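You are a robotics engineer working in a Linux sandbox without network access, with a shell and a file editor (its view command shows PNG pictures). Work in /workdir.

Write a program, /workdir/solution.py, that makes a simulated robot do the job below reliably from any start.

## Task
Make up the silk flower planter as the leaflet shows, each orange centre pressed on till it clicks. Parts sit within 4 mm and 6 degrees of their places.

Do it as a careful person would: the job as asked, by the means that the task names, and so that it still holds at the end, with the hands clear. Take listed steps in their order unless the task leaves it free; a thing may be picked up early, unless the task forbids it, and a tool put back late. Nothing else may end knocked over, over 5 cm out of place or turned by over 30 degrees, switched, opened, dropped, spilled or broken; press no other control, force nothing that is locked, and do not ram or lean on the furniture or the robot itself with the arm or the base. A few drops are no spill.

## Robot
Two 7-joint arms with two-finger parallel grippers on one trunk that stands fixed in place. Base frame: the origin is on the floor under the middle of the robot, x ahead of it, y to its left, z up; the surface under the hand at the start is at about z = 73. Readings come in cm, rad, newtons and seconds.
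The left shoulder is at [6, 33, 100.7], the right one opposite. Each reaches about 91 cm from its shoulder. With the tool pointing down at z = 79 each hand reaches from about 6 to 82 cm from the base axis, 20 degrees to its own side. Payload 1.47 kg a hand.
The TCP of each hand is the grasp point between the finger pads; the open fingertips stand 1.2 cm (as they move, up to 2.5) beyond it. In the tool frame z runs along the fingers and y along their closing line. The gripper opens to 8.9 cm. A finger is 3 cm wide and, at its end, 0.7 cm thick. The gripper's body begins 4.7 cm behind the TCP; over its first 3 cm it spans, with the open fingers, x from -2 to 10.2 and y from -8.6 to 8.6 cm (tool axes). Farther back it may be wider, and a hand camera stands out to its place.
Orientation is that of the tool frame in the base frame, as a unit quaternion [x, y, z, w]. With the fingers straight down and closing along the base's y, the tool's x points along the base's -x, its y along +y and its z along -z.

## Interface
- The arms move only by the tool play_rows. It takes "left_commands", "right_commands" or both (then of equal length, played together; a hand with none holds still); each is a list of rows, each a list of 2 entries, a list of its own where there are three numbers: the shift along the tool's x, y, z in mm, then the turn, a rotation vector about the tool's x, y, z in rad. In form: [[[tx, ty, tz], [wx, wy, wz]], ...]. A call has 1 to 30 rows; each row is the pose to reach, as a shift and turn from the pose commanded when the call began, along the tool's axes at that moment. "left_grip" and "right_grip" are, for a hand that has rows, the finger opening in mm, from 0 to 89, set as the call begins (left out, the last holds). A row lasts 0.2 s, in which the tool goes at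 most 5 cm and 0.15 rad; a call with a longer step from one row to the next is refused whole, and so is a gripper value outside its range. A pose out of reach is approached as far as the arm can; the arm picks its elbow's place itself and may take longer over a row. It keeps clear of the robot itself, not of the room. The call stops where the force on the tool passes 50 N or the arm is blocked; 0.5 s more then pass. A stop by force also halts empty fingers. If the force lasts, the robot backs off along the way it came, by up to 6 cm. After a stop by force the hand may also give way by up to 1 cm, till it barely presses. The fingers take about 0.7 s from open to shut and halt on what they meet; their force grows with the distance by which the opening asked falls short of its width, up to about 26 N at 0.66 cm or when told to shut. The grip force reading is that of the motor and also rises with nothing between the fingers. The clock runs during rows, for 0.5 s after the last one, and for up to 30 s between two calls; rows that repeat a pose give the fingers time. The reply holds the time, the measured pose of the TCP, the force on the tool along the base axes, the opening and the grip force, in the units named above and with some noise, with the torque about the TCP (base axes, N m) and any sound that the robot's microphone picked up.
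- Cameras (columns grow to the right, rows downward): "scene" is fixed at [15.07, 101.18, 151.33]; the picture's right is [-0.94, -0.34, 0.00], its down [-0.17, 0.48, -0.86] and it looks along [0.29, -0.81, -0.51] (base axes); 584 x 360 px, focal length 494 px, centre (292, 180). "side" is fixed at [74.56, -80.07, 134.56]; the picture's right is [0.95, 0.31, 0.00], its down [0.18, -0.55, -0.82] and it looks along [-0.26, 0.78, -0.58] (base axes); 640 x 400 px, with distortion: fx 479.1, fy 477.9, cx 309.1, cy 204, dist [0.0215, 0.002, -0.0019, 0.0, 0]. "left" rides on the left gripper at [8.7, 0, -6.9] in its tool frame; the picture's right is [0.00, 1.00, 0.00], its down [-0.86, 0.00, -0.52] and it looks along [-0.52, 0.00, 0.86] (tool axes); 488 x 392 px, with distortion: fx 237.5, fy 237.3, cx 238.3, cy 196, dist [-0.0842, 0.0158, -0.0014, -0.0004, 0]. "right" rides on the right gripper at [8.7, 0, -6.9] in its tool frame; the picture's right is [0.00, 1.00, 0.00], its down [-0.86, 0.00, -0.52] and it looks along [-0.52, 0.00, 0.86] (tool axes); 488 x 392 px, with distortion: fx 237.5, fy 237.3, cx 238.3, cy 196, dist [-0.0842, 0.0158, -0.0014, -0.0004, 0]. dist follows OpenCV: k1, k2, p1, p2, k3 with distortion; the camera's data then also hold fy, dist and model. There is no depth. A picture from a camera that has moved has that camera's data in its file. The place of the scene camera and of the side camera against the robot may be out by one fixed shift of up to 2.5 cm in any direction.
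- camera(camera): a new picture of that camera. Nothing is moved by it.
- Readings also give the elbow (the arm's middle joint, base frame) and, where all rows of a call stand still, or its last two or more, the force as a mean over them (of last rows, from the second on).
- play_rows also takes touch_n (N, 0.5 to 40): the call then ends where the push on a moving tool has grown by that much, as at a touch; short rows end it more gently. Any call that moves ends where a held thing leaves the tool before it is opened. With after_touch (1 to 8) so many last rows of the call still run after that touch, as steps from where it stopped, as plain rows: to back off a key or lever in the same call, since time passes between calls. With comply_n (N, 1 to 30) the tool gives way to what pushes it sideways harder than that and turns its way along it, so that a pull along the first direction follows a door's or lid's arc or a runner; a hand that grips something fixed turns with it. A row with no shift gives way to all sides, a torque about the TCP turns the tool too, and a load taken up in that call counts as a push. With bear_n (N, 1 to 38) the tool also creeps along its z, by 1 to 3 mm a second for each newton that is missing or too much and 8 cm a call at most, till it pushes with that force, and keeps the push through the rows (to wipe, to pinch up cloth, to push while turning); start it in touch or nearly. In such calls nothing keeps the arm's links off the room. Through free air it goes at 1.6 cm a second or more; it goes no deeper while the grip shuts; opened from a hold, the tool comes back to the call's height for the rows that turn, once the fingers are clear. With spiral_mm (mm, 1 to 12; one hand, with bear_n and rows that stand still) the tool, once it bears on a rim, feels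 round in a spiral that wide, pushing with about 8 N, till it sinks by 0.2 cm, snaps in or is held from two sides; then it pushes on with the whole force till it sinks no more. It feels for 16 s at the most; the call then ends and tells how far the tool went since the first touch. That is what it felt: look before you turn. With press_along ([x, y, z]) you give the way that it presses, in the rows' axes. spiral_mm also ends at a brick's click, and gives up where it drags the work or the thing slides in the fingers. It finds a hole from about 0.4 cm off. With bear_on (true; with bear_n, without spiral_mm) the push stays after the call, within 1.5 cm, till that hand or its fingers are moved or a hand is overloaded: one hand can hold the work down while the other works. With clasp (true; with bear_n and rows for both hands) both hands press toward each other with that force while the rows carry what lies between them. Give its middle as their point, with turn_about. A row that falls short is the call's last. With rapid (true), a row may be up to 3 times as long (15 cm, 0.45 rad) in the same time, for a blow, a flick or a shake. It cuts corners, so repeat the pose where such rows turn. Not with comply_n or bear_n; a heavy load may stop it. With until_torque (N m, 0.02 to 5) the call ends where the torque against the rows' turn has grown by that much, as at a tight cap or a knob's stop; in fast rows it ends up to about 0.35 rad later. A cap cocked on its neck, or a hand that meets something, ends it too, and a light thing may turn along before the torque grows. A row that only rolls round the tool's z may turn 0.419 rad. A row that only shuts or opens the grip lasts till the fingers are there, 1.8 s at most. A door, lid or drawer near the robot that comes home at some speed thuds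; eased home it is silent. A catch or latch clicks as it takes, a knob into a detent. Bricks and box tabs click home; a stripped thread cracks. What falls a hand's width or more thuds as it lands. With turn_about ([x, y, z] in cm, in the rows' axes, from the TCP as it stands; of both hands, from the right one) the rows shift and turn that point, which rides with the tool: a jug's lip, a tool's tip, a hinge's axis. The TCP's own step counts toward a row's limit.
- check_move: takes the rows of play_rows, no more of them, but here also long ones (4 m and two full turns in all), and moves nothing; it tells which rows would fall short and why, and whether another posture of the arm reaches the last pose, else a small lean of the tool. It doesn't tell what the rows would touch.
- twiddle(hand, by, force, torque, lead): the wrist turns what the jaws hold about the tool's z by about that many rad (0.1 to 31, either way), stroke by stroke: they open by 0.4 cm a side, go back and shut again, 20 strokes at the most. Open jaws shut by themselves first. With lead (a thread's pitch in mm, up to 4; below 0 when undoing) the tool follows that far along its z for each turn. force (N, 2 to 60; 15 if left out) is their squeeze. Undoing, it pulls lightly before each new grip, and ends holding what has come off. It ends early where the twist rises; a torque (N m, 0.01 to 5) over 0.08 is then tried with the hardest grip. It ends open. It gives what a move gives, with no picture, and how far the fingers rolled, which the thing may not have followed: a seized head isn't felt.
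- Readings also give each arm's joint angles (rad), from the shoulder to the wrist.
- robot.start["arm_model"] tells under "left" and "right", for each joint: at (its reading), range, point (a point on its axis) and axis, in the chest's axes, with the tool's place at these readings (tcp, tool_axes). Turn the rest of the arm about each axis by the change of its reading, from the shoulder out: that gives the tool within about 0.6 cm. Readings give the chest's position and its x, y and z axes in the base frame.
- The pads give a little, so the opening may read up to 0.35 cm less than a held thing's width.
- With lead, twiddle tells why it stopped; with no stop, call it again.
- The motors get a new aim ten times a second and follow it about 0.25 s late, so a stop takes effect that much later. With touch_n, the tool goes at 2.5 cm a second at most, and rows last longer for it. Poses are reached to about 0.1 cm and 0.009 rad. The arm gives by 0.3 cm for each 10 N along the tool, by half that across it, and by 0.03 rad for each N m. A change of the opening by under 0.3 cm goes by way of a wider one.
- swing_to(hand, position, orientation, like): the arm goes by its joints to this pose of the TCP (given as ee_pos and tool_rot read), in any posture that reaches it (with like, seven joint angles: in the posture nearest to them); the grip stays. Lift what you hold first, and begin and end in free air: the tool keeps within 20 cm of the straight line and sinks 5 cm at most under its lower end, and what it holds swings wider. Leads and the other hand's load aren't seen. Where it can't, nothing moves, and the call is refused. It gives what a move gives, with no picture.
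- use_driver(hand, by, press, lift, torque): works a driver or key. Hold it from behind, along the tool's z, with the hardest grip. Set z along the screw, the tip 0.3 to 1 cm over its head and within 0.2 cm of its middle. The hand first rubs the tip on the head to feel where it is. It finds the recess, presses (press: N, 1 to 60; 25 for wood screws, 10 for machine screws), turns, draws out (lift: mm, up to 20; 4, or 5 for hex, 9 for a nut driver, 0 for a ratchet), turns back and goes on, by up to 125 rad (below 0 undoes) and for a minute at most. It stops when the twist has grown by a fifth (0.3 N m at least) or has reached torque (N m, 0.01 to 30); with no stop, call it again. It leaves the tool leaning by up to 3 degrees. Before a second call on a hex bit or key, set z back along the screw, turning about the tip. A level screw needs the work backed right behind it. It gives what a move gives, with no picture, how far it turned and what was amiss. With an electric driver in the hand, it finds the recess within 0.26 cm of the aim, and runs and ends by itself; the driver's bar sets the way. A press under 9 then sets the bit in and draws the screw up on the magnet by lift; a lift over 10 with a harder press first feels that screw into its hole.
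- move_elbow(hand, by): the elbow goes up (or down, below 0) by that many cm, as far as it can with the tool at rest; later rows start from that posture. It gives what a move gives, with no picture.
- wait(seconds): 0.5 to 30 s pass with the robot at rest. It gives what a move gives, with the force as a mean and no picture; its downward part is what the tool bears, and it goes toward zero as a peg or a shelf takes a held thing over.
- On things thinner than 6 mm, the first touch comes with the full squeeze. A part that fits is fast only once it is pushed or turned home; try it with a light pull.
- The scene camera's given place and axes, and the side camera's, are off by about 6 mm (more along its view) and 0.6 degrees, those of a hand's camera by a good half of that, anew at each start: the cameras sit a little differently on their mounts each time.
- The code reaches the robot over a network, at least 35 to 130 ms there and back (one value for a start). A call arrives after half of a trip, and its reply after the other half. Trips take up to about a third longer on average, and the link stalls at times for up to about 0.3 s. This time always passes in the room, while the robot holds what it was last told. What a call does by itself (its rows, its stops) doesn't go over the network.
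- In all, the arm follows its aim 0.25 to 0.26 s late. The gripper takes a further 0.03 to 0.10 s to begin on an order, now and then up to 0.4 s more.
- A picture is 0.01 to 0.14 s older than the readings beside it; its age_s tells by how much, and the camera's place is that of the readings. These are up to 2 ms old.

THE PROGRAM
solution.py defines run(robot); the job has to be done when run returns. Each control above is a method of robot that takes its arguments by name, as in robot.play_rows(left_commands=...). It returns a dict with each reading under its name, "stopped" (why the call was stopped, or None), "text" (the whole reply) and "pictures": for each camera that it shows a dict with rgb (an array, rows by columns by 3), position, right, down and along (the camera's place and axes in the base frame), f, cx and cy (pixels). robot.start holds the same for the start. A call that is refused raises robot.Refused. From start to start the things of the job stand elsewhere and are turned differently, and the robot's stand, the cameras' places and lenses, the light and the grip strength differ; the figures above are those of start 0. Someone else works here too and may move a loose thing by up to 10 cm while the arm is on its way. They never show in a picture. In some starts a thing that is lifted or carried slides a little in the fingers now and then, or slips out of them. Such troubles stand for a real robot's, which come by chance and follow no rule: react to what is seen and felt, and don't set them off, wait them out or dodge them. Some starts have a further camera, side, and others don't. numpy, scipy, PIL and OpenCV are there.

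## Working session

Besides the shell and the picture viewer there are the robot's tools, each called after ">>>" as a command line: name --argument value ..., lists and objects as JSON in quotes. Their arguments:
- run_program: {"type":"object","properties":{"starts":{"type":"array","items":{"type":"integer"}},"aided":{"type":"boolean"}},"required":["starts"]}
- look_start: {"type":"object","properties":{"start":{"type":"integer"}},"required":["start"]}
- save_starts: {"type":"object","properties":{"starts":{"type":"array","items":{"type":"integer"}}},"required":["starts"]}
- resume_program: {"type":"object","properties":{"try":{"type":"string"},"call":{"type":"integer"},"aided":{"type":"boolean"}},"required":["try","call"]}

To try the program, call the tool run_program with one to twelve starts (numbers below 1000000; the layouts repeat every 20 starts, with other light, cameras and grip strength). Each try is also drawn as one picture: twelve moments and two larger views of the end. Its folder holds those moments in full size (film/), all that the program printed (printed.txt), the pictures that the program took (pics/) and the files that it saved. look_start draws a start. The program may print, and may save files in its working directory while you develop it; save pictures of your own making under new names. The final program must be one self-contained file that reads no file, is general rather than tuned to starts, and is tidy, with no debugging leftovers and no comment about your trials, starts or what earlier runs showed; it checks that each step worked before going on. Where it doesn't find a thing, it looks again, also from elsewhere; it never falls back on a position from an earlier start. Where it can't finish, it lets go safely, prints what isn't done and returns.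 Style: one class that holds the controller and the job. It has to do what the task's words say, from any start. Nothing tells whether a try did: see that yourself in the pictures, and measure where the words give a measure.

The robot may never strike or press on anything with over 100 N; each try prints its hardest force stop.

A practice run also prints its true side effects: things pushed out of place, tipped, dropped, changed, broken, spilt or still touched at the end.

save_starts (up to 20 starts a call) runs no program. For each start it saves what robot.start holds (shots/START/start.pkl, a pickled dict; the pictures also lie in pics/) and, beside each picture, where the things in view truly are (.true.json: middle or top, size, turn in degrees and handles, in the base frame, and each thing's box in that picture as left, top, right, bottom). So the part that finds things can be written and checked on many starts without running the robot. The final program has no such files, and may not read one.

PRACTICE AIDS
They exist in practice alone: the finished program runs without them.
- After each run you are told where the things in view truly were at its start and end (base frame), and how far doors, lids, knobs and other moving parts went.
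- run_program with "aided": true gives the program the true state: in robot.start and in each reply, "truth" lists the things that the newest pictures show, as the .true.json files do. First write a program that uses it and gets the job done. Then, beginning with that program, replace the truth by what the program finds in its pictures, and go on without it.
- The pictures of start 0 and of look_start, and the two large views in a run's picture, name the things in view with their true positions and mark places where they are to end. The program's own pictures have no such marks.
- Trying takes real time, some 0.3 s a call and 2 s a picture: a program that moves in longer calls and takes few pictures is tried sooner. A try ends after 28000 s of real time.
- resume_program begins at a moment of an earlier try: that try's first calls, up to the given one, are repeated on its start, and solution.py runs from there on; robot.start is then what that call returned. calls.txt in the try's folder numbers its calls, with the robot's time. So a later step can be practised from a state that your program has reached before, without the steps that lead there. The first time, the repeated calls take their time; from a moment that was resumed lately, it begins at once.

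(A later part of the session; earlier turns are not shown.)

>>> run_program --starts '[3009,3030,3053,3067,3086,3100,3122,3145,3171,3192,3215,3236]' --aided false

```text
start 3009: the program ran to its end; ended at 1138 s after 707 calls; force stops 0; side effects: none; picture: runs/041_start3009/film.png
truly, at the start (base frame, cm): flower planter middle [59.3, -1.0, 75.4], turned -90.0 degrees; flower stem middle [47.4, 19.1, 80.0], turned -63.0 degrees; leaf pair middle [48.6, 2.7, 73.7], turned -31.0 degrees; flower calyx middle [52.2, 29.8, 73.5], turned 138.0 degrees; large pink petal cup middle [72.8, -28.8, 74.0], turned -180.0 degrees; small pink petal cup middle [65.2, -30.5, 74.0], turned 125.0 degrees; flower stem middle [50.8, 20.9, 80.0], turned -63.0 degrees; leaf pair middle [81.4, 25.2, 73.7], turned 8.0 degrees; flower calyx middle [60.7, 17.9, 73.5], turned -48.0 degrees; large yellow petal cup middle [47.9, -13.2, 74.0], turned -148.0 degrees; small yellow petal cup middle [52.1, -22.5, 74.0], turned 123.0 degrees; flower stem middle [54.1, 22.6, 80.0], turned -63.0 degrees; leaf pair middle [60.4, 31.4, 73.7], turned 10.0 degrees; flower calyx middle [35.4, 18.7, 73.5], turned -170.0 degrees; large purple petal cup middle [66.1, -18.7, 74.0], turned -97.0 degrees; small purple petal cup middle [42.5, -23.5, 74.0], turned -98.0 degrees
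truly, at the end (base frame, cm): flower planter middle [59.3, -1.0, 75.4], turned -90.0 degrees; flower stem middle [60.1, 7.8, 81.0], turned -102.0 degrees; leaf pair middle [60.1, -1.0, 80.8], turned -90.0 degrees; large pink petal cup middle [60.1, 7.8, 86.1], turned 110.0 degrees; small pink petal cup middle [60.1, 7.8, 86.9], turned 128.0 degrees; flower stem middle [60.1, -1.1, 81.0], turned -61.0 degrees; leaf pair middle [60.1, 7.8, 80.8], turned 90.0 degrees; flower calyx middle [60.1, -1.1, 84.6], turned -79.0 degrees; large yellow petal cup middle [60.1, -1.1, 86.1], turned -168.0 degrees; small yellow petal cup middle [60.1, -1.1, 86.9], turned 125.0 degrees; flower stem middle [60.1, -9.8, 81.0], turned -60.0 degrees; leaf pair middle [60.1, -9.8, 80.8], turned -91.0 degrees; flower calyx middle [60.1, -9.8, 84.6], turned -171.0 degrees; large purple petal cup middle [60.1, -9.8, 86.1], turned -97.0 degrees; small purple petal cup middle [60.1, -9.8, 86.9], turned -96.0 degrees; bow pick middle [56.7, -5.4, 77.5], turned 90.0 degrees
The planter is made up.

start 3030: the program ran to its end; ended at 714 s after 434 calls; force stops 0; side effects: none; picture: runs/041_start3030/film.png
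truly, at the start (base frame, cm): flower planter middle [59.4, -8.8, 75.4], turned -91.0 degrees; flower stem middle [57.4, 9.0, 80.0], turned -90.0 degrees; leaf pair middle [46.3, 18.1, 73.7], turned 108.0 degrees; flower calyx middle [37.8, 18.1, 73.5], turned 73.0 degrees; large pink petal cup middle [64.6, -29.2, 74.0], turned -150.0 degrees; small pink petal cup middle [37.8, -36.2, 74.0], turned -112.0 degrees; flower stem middle [61.2, 9.0, 80.0], turned -90.0 degrees; leaf pair middle [56.0, 16.6, 73.7], turned 10.0 degrees; flower calyx middle [38.9, 10.4, 73.5], turned 134.0 degrees; large yellow petal cup middle [80.6, -33.2, 74.0], turned 59.0 degrees; small yellow petal cup middle [48.6, -5.0, 74.0], turned 89.0 degrees; flower stem middle [65.0, 9.0, 80.0], turned -90.0 degrees; leaf pair middle [76.4, 20.3, 73.7], turned -2.0 degrees; flower calyx middle [48.9, -17.2, 73.5], turned -83.0 degrees; large purple petal cup middle [47.2, -25.2, 74.0], turned 98.0 degrees; small purple petal cup middle [56.3, -26.2, 74.0], turned 30.0 degrees
truly, at the end (base frame, cm): flower planter middle [59.4, -8.8, 75.4], turned -91.0 degrees; flower stem middle [60.4, 0.0, 81.0], turned -110.0 degrees; leaf pair middle [60.3, -8.9, 80.8], turned 89.0 degrees; flower calyx middle [37.8, 18.1, 73.5], turned 73.0 degrees; large pink petal cup middle [64.6, -29.2, 74.0], turned -150.0 degrees; small pink petal cup middle [37.8, -36.2, 74.0], turned -112.0 degrees; flower stem middle [60.3, -8.8, 81.0], turned -120.0 degrees; leaf pair middle [60.0, -17.7, 80.8], turned -92.0 degrees; flower calyx middle [38.9, 10.4, 73.5], turned 134.0 degrees; large yellow petal cup middle [80.6, -33.2, 74.0], turned 59.0 degrees; small yellow petal cup middle [48.6, -5.0, 74.0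], turned 89.0 degrees; flower stem middle [60.0, -17.6, 81.0], turned -130.0 degrees; leaf pair middle [80.4, 8.4, 74.6], turned 2.0 degrees; flower calyx middle [48.9, -17.2, 73.5], turned -83.0 degrees; large purple petal cup middle [47.2, -25.2, 74.0], turned 98.0 degrees; small purple petal cup middle [56.3, -26.2, 74.0], turned 30.0 degrees
Stopped because the green leaf was not found. Steps not done: leaf, calyx, large, small, centre.

start 3053: the program ran to its end; ended at 899 s after 579 calls; force stops 0; side effects: none; picture: runs/041_start3053/film.png
truly, at the start (base frame, cm): flower planter middle [53.1, 7.1, 75.4], turned -100.0 degrees; flower stem middle [47.4, 24.0, 80.0], turned -90.0 degrees; leaf pair middle [42.9, 32.5, 73.7], turned -101.0 degrees; flower calyx middle [24.9, 12.4, 73.5], turned -147.0 degrees; large pink petal cup middle [32.1, -7.2, 74.0], turned -76.0 degrees; small pink petal cup middle [35.5, 1.6, 74.0], turned -152.0 degrees; flower stem middle [51.2, 24.0, 80.0], turned -90.0 degrees; leaf pair middle [54.0, 31.4, 73.7], turned 175.0 degrees; flower calyx middle [34.0, 21.0, 73.5], turned -47.0 degrees; large yellow petal cup middle [40.9, 16.8, 74.0], turned -1.0 degrees; small yellow petal cup middle [26.1, 0.9, 74.0], turned -80.0 degrees; flower stem middle [55.0, 24.0, 80.0], turned -90.0 degrees; leaf pair middle [70.5, 29.9, 73.7], turned 139.0 degrees; flower calyx middle [32.5, 34.3, 73.5], turned 65.0 degrees; large purple petal cup middle [54.4, -12.9, 74.0], turned 69.0 degrees; small purple petal cup middle [28.1, -21.5, 74.0], turned 102.0 degrees
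truly, at the end (base frame, cm): flower planter middle [53.1, 7.1, 75.4], turned -100.0 degrees; flower stem middle [53.9, 6.9, 81.0], turned -80.0 degrees; leaf pair middle [53.8, 6.9, 80.8], turned -99.0 degrees; flower calyx middle [55.5, 15.6, 84.6], turned -145.0 degrees; large pink petal cup middle [55.4, 15.5, 86.1], turned -65.0 degrees; small pink petal cup middle [55.4, 15.6, 86.9], turned -148.0 degrees; flower stem middle [52.3, -1.7, 81.0], turned -90.0 degrees; leaf pair middle [52.4, -1.7, 80.8], turned 80.0 degrees; flower calyx middle [52.3, -1.7, 84.6], turned -178.0 degrees; large yellow petal cup middle [53.9, 6.9, 86.1], turned 0.0 degrees; small yellow petal cup middle [53.9, 6.9, 86.9], turned -84.0 degrees; flower stem middle [55.4, 15.6, 81.0], turned -79.0 degrees; leaf pair middle [55.4, 15.6, 80.8], turned 82.0 degrees; flower calyx middle [53.9, 6.9, 84.6], turned 25.0 degrees; large purple petal cup middle [52.3, -1.8, 86.1], turned 90.0 degrees; small purple petal cup middle [52.3, -1.8, 86.9], turned 100.0 degrees
The planter is made up.

start 3067: the program ran to its end; ended at 874 s after 547 calls; force stops 0; side effects: none; picture: runs/041_start3067/film.png
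truly, at the start (base frame, cm): flower planter middle [66.7, -2.0, 75.4], turned 90.0 degrees; flower stem middle [59.6, 26.5, 80.0], turned -91.0 degrees; leaf pair middle [41.3, 35.9, 73.7], turned 34.0 degrees; flower calyx middle [57.2, 14.4, 73.5], turned -42.0 degrees; large pink petal cup middle [59.4, -22.0, 74.0], turned 127.0 degrees; small pink petal cup middle [46.0, -26.8, 74.0], turned 79.0 degrees; flower stem middle [63.4, 26.5, 80.0], turned -91.0 degrees; leaf pair middle [63.3, 35.9, 73.7], turned 19.0 degrees; flower calyx middle [49.9, 5.5, 73.5], turned 88.0 degrees; large yellow petal cup middle [52.0, -7.4, 74.0], turned -23.0 degrees; small yellow petal cup middle [41.4, 3.2, 74.0], turned -132.0 degrees; flower stem middle [67.2, 26.4, 80.0], turned -91.0 degrees; leaf pair middle [75.7, 32.1, 73.7], turned -51.0 degrees; flower calyx middle [51.3, 33.3, 73.5], turned 8.0 degrees; large purple petal cup middle [71.5, -24.6, 74.0], turned 63.0 degrees; small purple petal cup middle [41.2, -10.4, 74.0], turned -151.0 degrees
truly, at the end (base frame, cm): flower planter middle [66.7, -2.0, 75.4], turned 90.0 degrees; flower stem middle [65.9, -10.8, 81.0], turned -107.0 degrees; leaf pair middle [65.9, -2.0, 80.8], turned -89.0 degrees; large pink petal cup middle [66.0, -10.9, 86.1], turned 178.0 degrees; small pink petal cup middle [66.0, -10.8, 86.9], turned 108.0 degrees; flower stem middle [65.9, -2.0, 81.0], turned -91.0 degrees; leaf pair middle [66.0, -10.8, 80.8], turned -87.0 degrees; flower calyx middle [65.9, -2.0, 84.6], turned 129.0 degrees; large yellow petal cup middle [65.9, -2.0, 86.1], turned -54.0 degrees; small yellow petal cup middle [65.9, -2.0, 86.9], turned -133.0 degrees; flower stem middle [65.8, 6.8, 81.0], turned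 -89.0 degrees; leaf pair middle [65.8, 6.8, 80.8], turned -90.0 degrees; large purple petal cup middle [65.8, 6.8, 86.1], turned 22.0 degrees; small purple petal cup middle [65.8, 6.7, 86.9], turned -150.0 degrees; bow pick middle [69.2, 2.4, 77.5], turned 90.0 degrees; flower centre middle [66.0, -10.8, 88.0], turned -126.0 degrees
The planter is made up.

start 3086: the program ran to its end; ended at 878 s after 549 calls; force stops 0; side effects: none; picture: runs/041_start3086/film.png
truly, at the start (base frame, cm): flower planter middle [54.3, 4.0, 75.4], turned -90.0 degrees; flower stem middle [51.0, 23.5, 80.0], turned -72.0 degrees; leaf pair middle [40.8, 11.4, 73.7], turned -179.0 degrees; flower calyx middle [40.3, 31.1, 73.5], turned 168.0 degrees; large pink petal cup middle [41.5, -2.2, 74.0], turned 160.0 degrees; small pink petal cup middle [62.9, -15.2, 74.0], turned 11.0 degrees; flower stem middle [54.6, 24.7, 80.0], turned -72.0 degrees; leaf pair middle [64.7, 25.5, 73.7], turned -89.0 degrees; flower calyx middle [32.7, 37.5, 73.5], turned 18.0 degrees; large yellow petal cup middle [51.9, -22.3, 74.0], turned 172.0 degrees; small yellow petal cup middle [34.0, 22.5, 74.0], turned -36.0 degrees; flower stem middle [58.2, 25.9, 80.0], turned -72.0 degrees; leaf pair middle [55.4, 35.1, 73.7], turned -18.0 degrees; flower calyx middle [41.4, 6.2, 73.5], turned 60.0 degrees; large purple petal cup middle [63.5, -4.4, 74.0], turned 0.0 degrees; small purple petal cup middle [30.8, 4.0, 74.0], turned -31.0 degrees
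truly, at the end (base frame, cm): flower planter middle [54.3, 4.0, 75.4], turned -90.0 degrees; flower stem middle [55.1, 12.8, 81.0], turned -71.0 degrees; leaf pair middle [55.1, 4.0, 80.8], turned -91.0 degrees; flower calyx middle [55.2, 12.8, 84.6], turned 169.0 degrees; large pink petal cup middle [55.1, 12.7, 86.1], turned 139.0 degrees; small pink petal cup middle [55.1, 12.7, 86.9], turned 3.0 degrees; flower stem middle [55.1, 3.9, 81.0], turned -71.0 degrees; leaf pair middle [55.1, 12.7, 80.8], turned -90.0 degrees; flower calyx middle [55.1, -4.9, 84.6], turned -21.0 degrees; large yellow petal cup middle [55.1, 3.9, 86.1], turned 173.0 degrees; small yellow petal cup middle [55.1, 4.0, 86.9], turned -41.0 degrees; flower stem middle [55.1, -4.9, 81.0], turned -73.0 degrees; leaf pair middle [55.1, -4.9, 80.8], turned -90.0 degrees; flower calyx middle [55.1, 3.9, 84.6], turned -49.0 degrees; large purple petal cup middle [55.1, -4.9, 86.1], turned -39.0 degrees; small purple petal cup middle [55.1, -4.8, 86.9], turned -33.0 degrees
The planter is made up.

start 3100: the program ran to its end; ended at 854 s after 578 calls; force stops 0; side effects: none; picture: runs/041_start3100/film.png
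truly, at the start (base frame, cm): flower planter middle [64.3, -11.0, 75.4], turned -90.0 degrees; flower stem middle [65.1, 10.8, 80.0], turned -103.0 degrees; leaf pair middle [38.5, 2.3, 73.7], turned 48.0 degrees; flower calyx middle [82.6, 26.7, 73.5], turned -160.0 degrees; large pink petal cup middle [64.3, -32.9, 74.0], turned -119.0 degrees; small pink petal cup middle [43.1, -12.6, 74.0], turned 20.0 degrees; flower stem middle [68.8, 9.9, 80.0], turned -103.0 degrees; leaf pair middle [52.5, 9.8, 73.7], turned 144.0 degrees; flower calyx middle [39.4, -5.3, 73.5], turned -103.0 degrees; large yellow petal cup middle [73.7, -6.9, 74.0], turned -178.0 degrees; small yellow petal cup middle [73.5, -23.2, 74.0], turned -142.0 degrees; flower stem middle [72.5, 9.0, 80.0], turned -103.0 degrees; leaf pair middle [50.8, 20.7, 73.7], turned 64.0 degrees; flower calyx middle [56.1, -15.0, 73.5], turned -87.0 degrees; large purple petal cup middle [45.6, -25.3, 74.0], turned 163.0 degrees; small purple petal cup middle [50.7, -9.4, 74.0], turned 170.0 degrees
truly, at the end (base frame, cm): flower planter middle [64.3, -11.0, 75.4], turned -90.0 degrees; flower stem middle [65.1, -19.8, 81.0], turned -114.0 degrees; leaf pair middle [65.1, -19.8, 80.8], turned 91.0 degrees; flower calyx middle [65.1, -19.8, 84.6], turned 140.0 degrees; large pink petal cup middle [65.1, -2.2, 86.1], turned -118.0 degrees; small pink petal cup middle [65.1, -2.2, 86.9], turned 19.0 degrees; flower stem middle [65.1, -11.0, 81.0], turned -103.0 degrees; leaf pair middle [65.1, -11.0, 80.8], turned 90.0 degrees; flower calyx middle [65.1, -11.0, 84.6], turned -103.0 degrees; large yellow petal cup middle [65.1, -11.0, 86.1], turned 142.0 degrees; small yellow petal cup middle [65.1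, -11.0, 86.9], turned -134.0 degrees; flower stem middle [65.1, -2.2, 81.0], turned -114.0 degrees; leaf pair middle [65.1, -2.2, 80.8], turned 90.0 degrees; flower calyx middle [65.1, -2.2, 84.6], turned -96.0 degrees; large purple petal cup middle [65.1, -19.8, 86.1], turned -157.0 degrees; small purple petal cup middle [65.1, -19.8, 86.9], turned 174.0 degrees
The planter is made up.

start 3122: the program ran to its end; ended at 878 s after 576 calls; force stops 0; side effects: none; picture: runs/041_start3122/film.png
truly, at the start (base frame, cm): flower planter middle [49.8, -8.9, 75.4], turned -90.0 degrees; flower stem middle [50.5, 12.9, 80.0], turned -87.0 degrees; leaf pair middle [28.4, -0.8, 73.7], turned 93.0 degrees; flower calyx middle [37.4, 16.1, 73.5], turned 67.0 degrees; large pink petal cup middle [42.7, -27.6, 74.0], turned 91.0 degrees; small pink petal cup middle [30.1, -27.7, 74.0], turned -83.0 degrees; flower stem middle [54.3, 13.1, 80.0], turned -87.0 degrees; leaf pair middle [50.0, 21.7, 73.7], turned -116.0 degrees; flower calyx middle [25.3, 12.9, 73.5], turned -68.0 degrees; large yellow petal cup middle [39.6, -15.6, 74.0], turned -101.0 degrees; small yellow petal cup middle [37.4, -4.7, 74.0], turned 114.0 degrees; flower stem middle [58.1, 13.2, 80.0], turned -87.0 degrees; leaf pair middle [66.7, 23.1, 73.7], turned -21.0 degrees; flower calyx middle [42.3, 26.2, 73.5], turned -167.0 degrees; large purple petal cup middle [57.0, -28.0, 74.0], turned 175.0 degrees; small purple petal cup middle [58.5, -5.1, 74.0], turned 38.0 degrees
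truly, at the end (base frame, cm): flower planter middle [49.8, -8.9, 75.4], turned -90.0 degrees; flower stem middle [50.6, -9.0, 81.0], turned -77.0 degrees; leaf pair middle [50.6, -8.9, 80.8], turned 89.0 degrees; flower calyx middle [50.7, -17.8, 84.6], turned 67.0 degrees; large pink petal cup middle [50.6, -0.2, 86.1], turned -120.0 degrees; small pink petal cup middle [50.6, -0.2, 86.9], turned -88.0 degrees; flower stem middle [50.6, -17.8, 81.0], turned -86.0 degrees; leaf pair middle [50.6, -17.8, 80.8], turned -91.0 degrees; flower calyx middle [50.7, -0.2, 84.6], turned -68.0 degrees; large yellow petal cup middle [50.6, -9.0, 86.1], turned -132.0 degrees; small yellow petal cup middle [50.6, -9.0, 86.9], turned 113.0 degrees; flower stem middle [50.7, -0.2, 81.0], turned -69.0 degrees; leaf pair middle [50.6, -0.2, 80.8], turned -92.0 degrees; flower calyx middle [50.6, -9.0, 84.6], turned 142.0 degrees; large purple petal cup middle [50.6, -17.8, 86.1], turned 156.0 degrees; small purple petal cup middle [50.7, -17.8, 86.9], turned 15.0 degrees
The planter is made up.

start 3145: the program ran to its end; ended at 847 s after 538 calls; force stops 0; side effects: none; picture: runs/041_start3145/film.png
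truly, at the start (base frame, cm): flower planter middle [59.8, -5.3, 75.4], turned -92.0 degrees; flower stem middle [55.0, 12.1, 80.0], turned -94.0 degrees; leaf pair middle [34.7, 1.5, 73.7], turned -19.0 degrees; flower calyx middle [45.4, 21.1, 73.5], turned 88.0 degrees; large pink petal cup middle [38.2, -12.0, 74.0], turned -8.0 degrees; small pink petal cup middle [46.2, -33.8, 74.0], turned -73.0 degrees; flower stem middle [58.8, 11.8, 80.0], turned -94.0 degrees; leaf pair middle [61.7, 24.4, 73.7], turned 20.0 degrees; flower calyx middle [36.9, 14.2, 73.5], turned 46.0 degrees; large yellow petal cup middle [59.2, -29.6, 74.0], turned -163.0 degrees; small yellow petal cup middle [36.7, -24.9, 74.0], turned 75.0 degrees; flower stem middle [62.6, 11.5, 80.0], turned -94.0 degrees; leaf pair middle [77.8, 24.8, 73.7], turned -122.0 degrees; flower calyx middle [43.7, 9.6, 73.5], turned 0.0 degrees; large purple petal cup middle [49.2, -8.8, 74.0], turned -33.0 degrees; small purple petal cup middle [65.2, -21.8, 74.0], turned -2.0 degrees
truly, at the end (base frame, cm): flower planter middle [59.8, -5.3, 75.4], turned -92.0 degrees; flower stem middle [60.3, -14.1, 81.0], turned -103.0 degrees; leaf pair middle [60.3, -14.2, 80.8], turned -92.0 degrees; flower calyx middle [60.6, -5.3, 84.6], turned 89.0 degrees; large pink petal cup middle [60.9, 3.4, 86.1], turned -8.0 degrees; small pink petal cup middle [60.9, 3.4, 86.9], turned -76.0 degrees; flower stem middle [60.9, 3.4, 81.0], turned -104.0 degrees; leaf pair middle [60.6, -5.4, 80.8], turned -92.0 degrees; flower calyx middle [60.3, -14.1, 84.6], turned 47.0 degrees; large yellow petal cup middle [60.6, -5.4, 86.1], turned 177.0 degrees; small yellow petal cup middle [60.5, -5.4, 86.9], turned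 77.0 degrees; flower stem middle [60.6, -5.3, 81.0], turned -104.0 degrees; leaf pair middle [61.0, 3.4, 80.8], turned 88.0 degrees; flower calyx middle [61.0, 3.4, 84.6], turned 1.0 degrees; large purple petal cup middle [60.3, -14.2, 86.1], turned -54.0 degrees; small purple petal cup middle [60.3, -14.1, 86.9], turned -151.0 degrees
The planter is made up.

start 3171: the program ran to its end; ended at 928 s after 594 calls; force stops 0; side effects: none; picture: runs/041_start3171/film.png
truly, at the start (base frame, cm): flower planter middle [54.3, 4.0, 75.4], turned -90.0 degrees; flower stem middle [54.0, 22.0, 80.0], turned -87.0 degrees; leaf pair middle [44.1, 10.4, 73.7], turned -130.0 degrees; flower calyx middle [44.0, 19.6, 73.5], turned -149.0 degrees; large pink petal cup middle [40.5, -5.9, 74.0], turned 115.0 degrees; small pink petal cup middle [30.3, -20.5, 74.0], turned -160.0 degrees; flower stem middle [57.8, 22.2, 80.0], turned -87.0 degrees; leaf pair middle [33.9, 16.0, 73.7], turned -147.0 degrees; flower calyx middle [33.7, 26.2, 73.5], turned -49.0 degrees; large yellow petal cup middle [48.4, -16.8, 74.0], turned -155.0 degrees; small yellow petal cup middle [63.1, 10.4, 74.0], turned 31.0 degrees; flower stem middle [61.6, 22.4, 80.0], turned -87.0 degrees; leaf pair middle [67.4, 34.1, 73.7], turned 79.0 degrees; flower calyx middle [32.4, 36.9, 73.5], turned -54.0 degrees; large purple petal cup middle [60.9, -15.3, 74.0], turned 15.0 degrees; small purple petal cup middle [45.8, -25.5, 74.0], turned -155.0 degrees
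truly, at the end (base frame, cm): flower planter middle [54.3, 4.0, 75.4], turned -90.0 degrees; flower stem middle [55.1, 4.0, 81.0], turned -80.0 degrees; leaf pair middle [55.1, 12.8, 80.8], turned -87.0 degrees; flower calyx middle [55.1, 4.0, 84.6], turned -149.0 degrees; large pink petal cup middle [55.1, 12.7, 86.1], turned 96.0 degrees; small pink petal cup middle [55.1, 12.8, 86.9], turned -180.0 degrees; flower stem middle [55.1, -4.8, 81.0], turned -86.0 degrees; leaf pair middle [55.1, -4.8, 80.8], turned 92.0 degrees; flower calyx middle [55.1, 12.8, 84.6], turned -48.0 degrees; large yellow petal cup middle [55.1, 3.9, 86.1], turned -137.0 degrees; small yellow petal cup middle [55.2, 4.0, 86.9], turned 47.0 degrees; flower stem middle [55.1, 12.8, 81.0], turned -77.0 degrees; leaf pair middle [55.1, 4.0, 80.8], turned 90.0 degrees; flower calyx middle [55.1, -4.8, 84.6], turned -84.0 degrees; large purple petal cup middle [55.1, -4.8, 86.1], turned 16.0 degrees; small purple petal cup middle [55.1, -4.8, 86.9], turned -131.0 degrees
The planter is made up.

start 3192: the program ran to its end; ended at 923 s after 591 calls; force stops 0; side effects: none; picture: runs/041_start3192/film.png
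truly, at the start (base frame, cm): flower planter middle [56.7, 2.1, 75.4], turned -83.0 degrees; flower stem middle [61.1, 23.0, 80.0], turned -106.0 degrees; leaf pair middle [53.7, 33.2, 73.7], turned -117.0 degrees; flower calyx middle [35.5, 24.4, 73.5], turned 6.0 degrees; large pink petal cup middle [73.9, -25.2, 74.0], turned -117.0 degrees; small pink petal cup middle [46.7, -22.2, 74.0], turned 1.0 degrees; flower stem middle [64.8, 22.0, 80.0], turned -106.0 degrees; leaf pair middle [69.9, 33.6, 73.7], turned -102.0 degrees; flower calyx middle [43.6, 35.0, 73.5], turned 38.0 degrees; large yellow petal cup middle [68.2, -5.0, 74.0], turned 171.0 degrees; small yellow petal cup middle [45.7, 8.9, 74.0], turned 171.0 degrees; flower stem middle [68.4, 21.0, 80.0], turned -106.0 degrees; leaf pair middle [44.9, 17.7, 73.7], turned 155.0 degrees; flower calyx middle [47.3, 0.4, 73.5], turned -71.0 degrees; large purple petal cup middle [67.5, -13.5, 74.0], turned -173.0 degrees; small purple petal cup middle [39.9, -21.3, 74.0], turned 22.0 degrees
truly, at the end (base frame, cm): flower planter middle [56.7, 2.1, 75.4], turned -83.0 degrees; flower stem middle [56.4, 10.9, 81.0], turned -95.0 degrees; leaf pair middle [58.6, -6.5, 80.8], turned -84.0 degrees; flower calyx middle [56.4, 11.0, 84.6], turned 5.0 degrees; large pink petal cup middle [56.4, 11.0, 86.1], turned -87.0 degrees; small pink petal cup middle [56.4, 10.9, 86.9], turned 2.0 degrees; flower stem middle [57.4, 2.2, 81.0], turned -96.0 degrees; leaf pair middle [56.4, 11.0, 80.8], turned -83.0 degrees; flower calyx middle [58.6, -6.5, 84.6], turned -4.0 degrees; large yellow petal cup middle [57.4, 2.2, 86.1], turned 162.0 degrees; small yellow petal cup middle [57.4, 2.2, 86.9], turned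 137.0 degrees; flower stem middle [58.6, -6.5, 81.0], turned -107.0 degrees; leaf pair middle [57.4, 2.3, 80.8], turned 97.0 degrees; flower calyx middle [57.4, 2.2, 84.6], turned -71.0 degrees; large purple petal cup middle [58.6, -6.5, 86.1], turned 167.0 degrees; small purple petal cup middle [58.6, -6.5, 86.9], turned 21.0 degrees
The planter is made up.

start 3215: the program ran to its end; ended at 919 s after 588 calls; force stops 0; side effects: none; picture: runs/041_start3215/film.png
truly, at the start (base frame, cm): flower planter middle [49.3, -6.0, 75.4], turned -90.0 degrees; flower stem middle [47.4, 14.0, 80.0], turned -90.0 degrees; leaf pair middle [38.3, 25.2, 73.7], turned -103.0 degrees; flower calyx middle [40.6, -16.5, 73.5], turned -55.0 degrees; large pink petal cup middle [61.6, -34.8, 74.0], turned 157.0 degrees; small pink petal cup middle [39.4, -23.3, 74.0], turned -109.0 degrees; flower stem middle [51.2, 14.0, 80.0], turned -90.0 degrees; leaf pair middle [69.2, 28.4, 73.7], turned 120.0 degrees; flower calyx middle [36.3, 7.2, 73.5], turned 84.0 degrees; large yellow petal cup middle [35.3, -33.2, 74.0], turned 159.0 degrees; small yellow petal cup middle [26.9, -0.4, 74.0], turned -51.0 degrees; flower stem middle [55.0, 14.0, 80.0], turned -90.0 degrees; leaf pair middle [28.4, 22.7, 73.7], turned -13.0 degrees; flower calyx middle [34.5, -12.6, 73.5], turned -94.0 degrees; large purple petal cup middle [53.7, -25.4, 74.0], turned -66.0 degrees; small purple petal cup middle [45.9, -36.3, 74.0], turned 50.0 degrees
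truly, at the end (base frame, cm): flower planter middle [49.3, -6.0, 75.4], turned -90.0 degrees; flower stem middle [50.1, -6.0, 81.0], turned -80.0 degrees; leaf pair middle [50.1, -6.1, 80.8], turned -90.0 degrees; flower calyx middle [50.1, -6.0, 84.6], turned -64.0 degrees; large pink petal cup middle [50.0, 2.8, 86.1], turned -163.0 degrees; small pink petal cup middle [50.1, 2.7, 86.9], turned -108.0 degrees; flower stem middle [50.1, -14.8, 81.0], turned -85.0 degrees; leaf pair middle [50.1, -14.8, 80.8], turned 90.0 degrees; flower calyx middle [50.1, -14.8, 84.6], turned 104.0 degrees; large yellow petal cup middle [50.1, -6.0, 86.1], turned 140.0 degrees; small yellow petal cup middle [50.1, -6.1, 86.9], turned -47.0 degrees; flower stem middle [50.1, 2.8, 81.0], turned -70.0 degrees; leaf pair middle [50.0, 2.8, 80.8], turned 90.0 degrees; flower calyx middle [50.0, 2.8, 84.6], turned -92.0 degrees; large purple petal cup middle [50.1, -14.8, 86.1], turned -56.0 degrees; small purple petal cup middle [50.1, -14.8, 86.9], turned 116.0 degrees
The planter is made up.

start 3236: the program ran to its end; ended at 1082 s after 681 calls; force stops 0; side effects: none; picture: runs/041_start3236/film.png
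truly, at the start (base frame, cm): flower planter middle [65.2, 0.8, 75.4], turned 91.0 degrees; flower stem middle [63.4, 17.9, 80.0], turned -87.0 degrees; leaf pair middle [40.4, 22.3, 73.7], turned 37.0 degrees; flower calyx middle [49.2, 34.3, 73.5], turned 89.0 degrees; large pink petal cup middle [42.0, -17.8, 74.0], turned 147.0 degrees; small pink petal cup middle [56.8, -8.3, 74.0], turned 175.0 degrees; flower stem middle [67.2, 18.1, 80.0], turned -87.0 degrees; leaf pair middle [61.3, 30.1, 73.7], turned 147.0 degrees; flower calyx middle [55.2, 3.2, 73.5], turned -95.0 degrees; large yellow petal cup middle [52.2, -18.8, 74.0], turned -1.0 degrees; small yellow petal cup middle [44.1, -30.1, 74.0], turned -60.0 degrees; flower stem middle [71.0, 18.2, 80.0], turned -87.0 degrees; leaf pair middle [76.8, 29.0, 73.7], turned -154.0 degrees; flower calyx middle [40.7, -7.2, 73.5], turned -94.0 degrees; large purple petal cup middle [62.8, -19.1, 74.0], turned 19.0 degrees; small purple petal cup middle [54.7, -30.3, 74.0], turned -48.0 degrees
truly, at the end (base frame, cm): flower planter middle [65.2, 0.8, 75.4], turned 91.0 degrees; flower stem middle [64.5, -8.1, 81.0], turned -118.0 degrees; leaf pair middle [64.4, 0.8, 80.8], turned 90.0 degrees; flower calyx middle [64.4, 0.8, 84.6], turned 18.0 degrees; large pink petal cup middle [64.5, -8.1, 86.1], turned 167.0 degrees; small pink petal cup middle [64.5, -8.1, 86.9], turned 166.0 degrees; flower stem middle [64.4, 0.7, 81.0], turned -98.0 degrees; leaf pair middle [64.5, -8.1, 80.8], turned -88.0 degrees; flower calyx middle [64.3, 9.6, 84.6], turned -87.0 degrees; large yellow petal cup middle [64.4, 0.7, 86.1], turned -30.0 degrees; small yellow petal cup middle [64.4, 0.8, 86.9], turned -60.0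 degrees; flower stem middle [64.3, 9.5, 81.0], turned -86.0 degrees; leaf pair middle [64.3, 9.6, 80.8], turned -89.0 degrees; flower calyx middle [64.5, -8.1, 84.6], turned -93.0 degrees; large purple petal cup middle [64.3, 9.6, 86.1], turned -32.0 degrees; small purple petal cup middle [64.3, 9.5, 86.9], turned -32.0 degrees
The planter is made up.
```

View /workdir/runs/041_start3030/film.png

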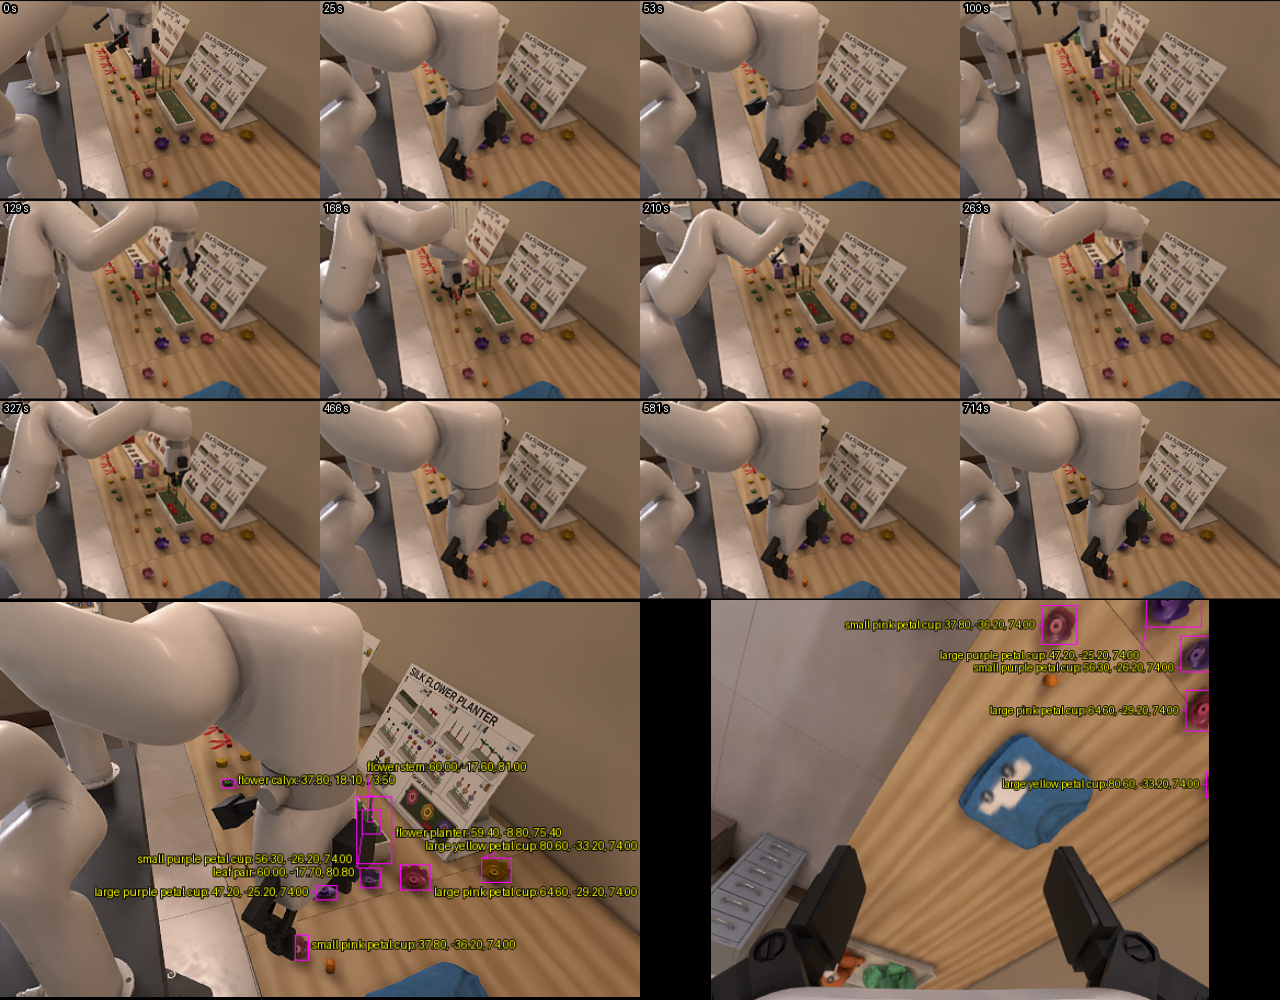

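```bash
cd /workdir && ls runs/041_start3030 runs/041_start3030/film && ls runs/041_start3030/pics | grep png | tr '\n' ' ' && cat runs/041_start3030/printed.txt && cut -c1-200 runs/041_start3030/calls.txt | sed -n 170,300p; cat dev/pic.py
```

```text
runs/041_start3030:
calls.txt
film
film.png
pics
printed.txt
solution.py

runs/041_start3030/film:
00_0s.png
01_25s.png
02_53s.png
03_100s.png
04_129s.png
05_168s.png
06_210s.png
07_263s.png
08_327s.png
09_466s.png
10_581s.png
11_714s.png
000_left.png 000_right.png 000_scene.png 000_side.png 007_left.png 010_left.png 014_left.png 018_left.png 021_left.png 025_left.png 028_left.png 036_left.png 045_left.png 053_left.png 059_left.png 062_left.png 068_left.png 074_right.png 077_right.png 081_right.png 085_right.png 088_right.png 092_right.png 099_right.png 102_right.png 106_right.png 114_right.png 117_right.png 120_right.png 124_right.png 128_right.png 135_right.png 146_right.png 150_right.png 154_right.png 161_right.png 170_right.png 175_right.png 185_right.png 194_right.png 199_right.png 206_right.png 216_right.png 220_right.png 225_right.png 231_right.png 253_right.png 257_right.png 264_right.png 280_left.png 283_left.png 287_left.png 291_left.png 294_left.png 297_left.png 301_left.png 305_left.png 309_left.png 312_left.png 315_left.png 320_left.png 324_left.png 327_left.png 330_left.png 334_left.png 347_left.png 350_left.png 354_left.png 358_left.png 361_left.png 365_left.png 369_left.png 373_left.png 376_left.png 380_left.png 383_left.png 386_left.png 390_left.png 394_left.png 397_left.png 400_left.png 403_left.png 407_left.png 410_left.png 413_left.png 416_left.png 420_left.png 424_left.png 427_left.png 431_left.png 435_left.png 438_left.png 442_left.png 446_left.png 449_left.png 452_left.png 456_left.png 459_left.png 462_left.png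 466_left.png 469_left.png 473_left.png 479_left.png Stopped because the green leaf was not found. Steps not done: leaf, calyx, large, small, centre.
170 276.4 s play_rows
171 277.9 s play_rows
172 279.7 s play_rows
173 279.9 s check_move
174 284.5 s play_rows
175 284.8 s camera
176 287.3 s play_rows
177 288.1 s play_rows
178 294.8 s play_rows
179 296.1 s play_rows
180 297.6 s play_rows
181 300.0 s play_rows
182 300.2 s check_move
183 302.0 s play_rows
184 302.1 s camera
185 307.7 s check_move
186 310.7 s play_rows
187 310.8 s camera
188 311.0 s check_move
189 312.4 s play_rows
190 313.2 s play_rows
191 314.1 s play_rows
192 314.2 s camera
193 316.2 s play_rows
194 317.8 s play_rows
195 319.7 s play_rows
196 319.8 s check_move
197 323.4 s play_rows
198 323.5 s camera
199 325.6 s play_rows
200 326.4 s play_rows
201 327.2 s play_rows
202 328.1 s play_rows
203 333.5 s play_rows
204 334.3 s play_rows
205 335.1 s play_rows
206 336.9 s play_rows
207 338.1 s play_rows
208 339.1 s play_rows
209 339.9 s play_rows
210 340.7 s play_rows
211 341.6 s play_rows
212 348.2 s play_rows
213 350.0 s play_rows
214 351.4 s play_rows
215 354.3 s play_rows
216 358.7 s check_move
217 362.7 s play_rows
218 362.8 s camera
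219 363.0 s check_move
220 364.6 s play_rows
221 365.5 s play_rows
222 365.6 s camera
223 367.6 s play_rows
224 369.2 s play_rows
225 371.1 s play_rows
226 371.2 s check_move
227 375.3 s play_rows
228 375.4 s camera
229 377.4 s play_rows
230 378.3 s play_rows
231 379.1 s play_rows
232 384.5 s play_rows
233 385.4 s play_rows
234 386.2 s play_rows
235 392.8 s play_rows
236 394.6 s play_rows
237 396.0 s play_rows
238 398.9 s play_rows
239 402.0 s check_move
240 405.4 s play_rows
241 405.6 s check_move
242 409.4 s play_rows
243 409.5 s camera
244 409.7 s check_move
245 411.3 s play_rows
246 411.4 s camera
247 411.7 s check_move
248 416.3 s play_rows
249 416.4 s camera
250 416.9 s check_move
251 421.6 s play_rows
252 423.1 s play_rows
253 423.2 s camera
254 423.4 s check_move
255 427.8 s play_rows
256 428.1 s camera
257 428.3 s check_move
258 433.1 s play_rows
259 433.2 s camera
260 435.2 s check_move
261 440.4 s play_rows
262 440.5 s camera
263 440.7 s check_move
264 442.7 s play_rows
265 443.5 s play_rows
266 443.6 s camera
267 443.9 s check_move
268 448.5 s play_rows
269 453.9 s play_rows
270 454.0 s camera
271 454.2 s check_move
272 455.8 s play_rows
273 455.9 s camera
274 456.2 s check_move
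275 460.8 s play_rows
276 460.9 s camera
277 461.5 s check_move
278 466.1 s play_rows
279 467.6 s play_rows
280 467.7 s camera
281 467.9 s check_move
282 472.6 s play_rows
283 474.7 s play_rows
284 474.8 s camera
285 475.0 s check_move
286 477.8 s play_rows
287 477.9 s camera
288 480.1 s check_move
289 483.4 s play_rows
290 483.5 s camera
291 483.7 s check_move
292 486.7 s play_rows
293 487.5 s play_rows
294 487.6 s camera
295 489.7 s play_rows
296 491.1 s play_rows
297 493.4 s play_rows
298 495.2 s check_move
299 497.7 s play_rows
300 498.9 s play_rows
"""python dev/pic.py RUN ncols zoom x0,y0,x1,y1 pic pic ...  -> tmp/a.png"""
import sys; sys.path.insert(0,'/workdir/dev')
from vis import *; from rec import load
import glob
def pics(run):
    return [r['pictures'][kw['camera']] for n,name,kw,r in load(run) if name=='camera']
def R(s): return sorted(glob.glob(f'/workdir/runs/*{s}'))[-1]
if __name__=='__main__':
    n=int(sys.argv[1]); z=float(sys.argv[2]); b=[int(v) for v in sys.argv[3].split(',')]; ims=[]
    for a in sys.argv[4:]:
        if 'start' in a: P=pics(R(a)); continue
        im=P[int(a)]['rgb'][b[1]:b[3],b[0]:b[2]]; im=cv2.resize(im,None,fx=z,fy=z,interpolation=cv2.INTER_CUBIC); cv2.putText(im,a,(3,14),0,0.5,(255,255,255)); ims.append(im)
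    save('/workdir/tmp/a.png',tile(ims,n).astype(np.float32),0.75)
```

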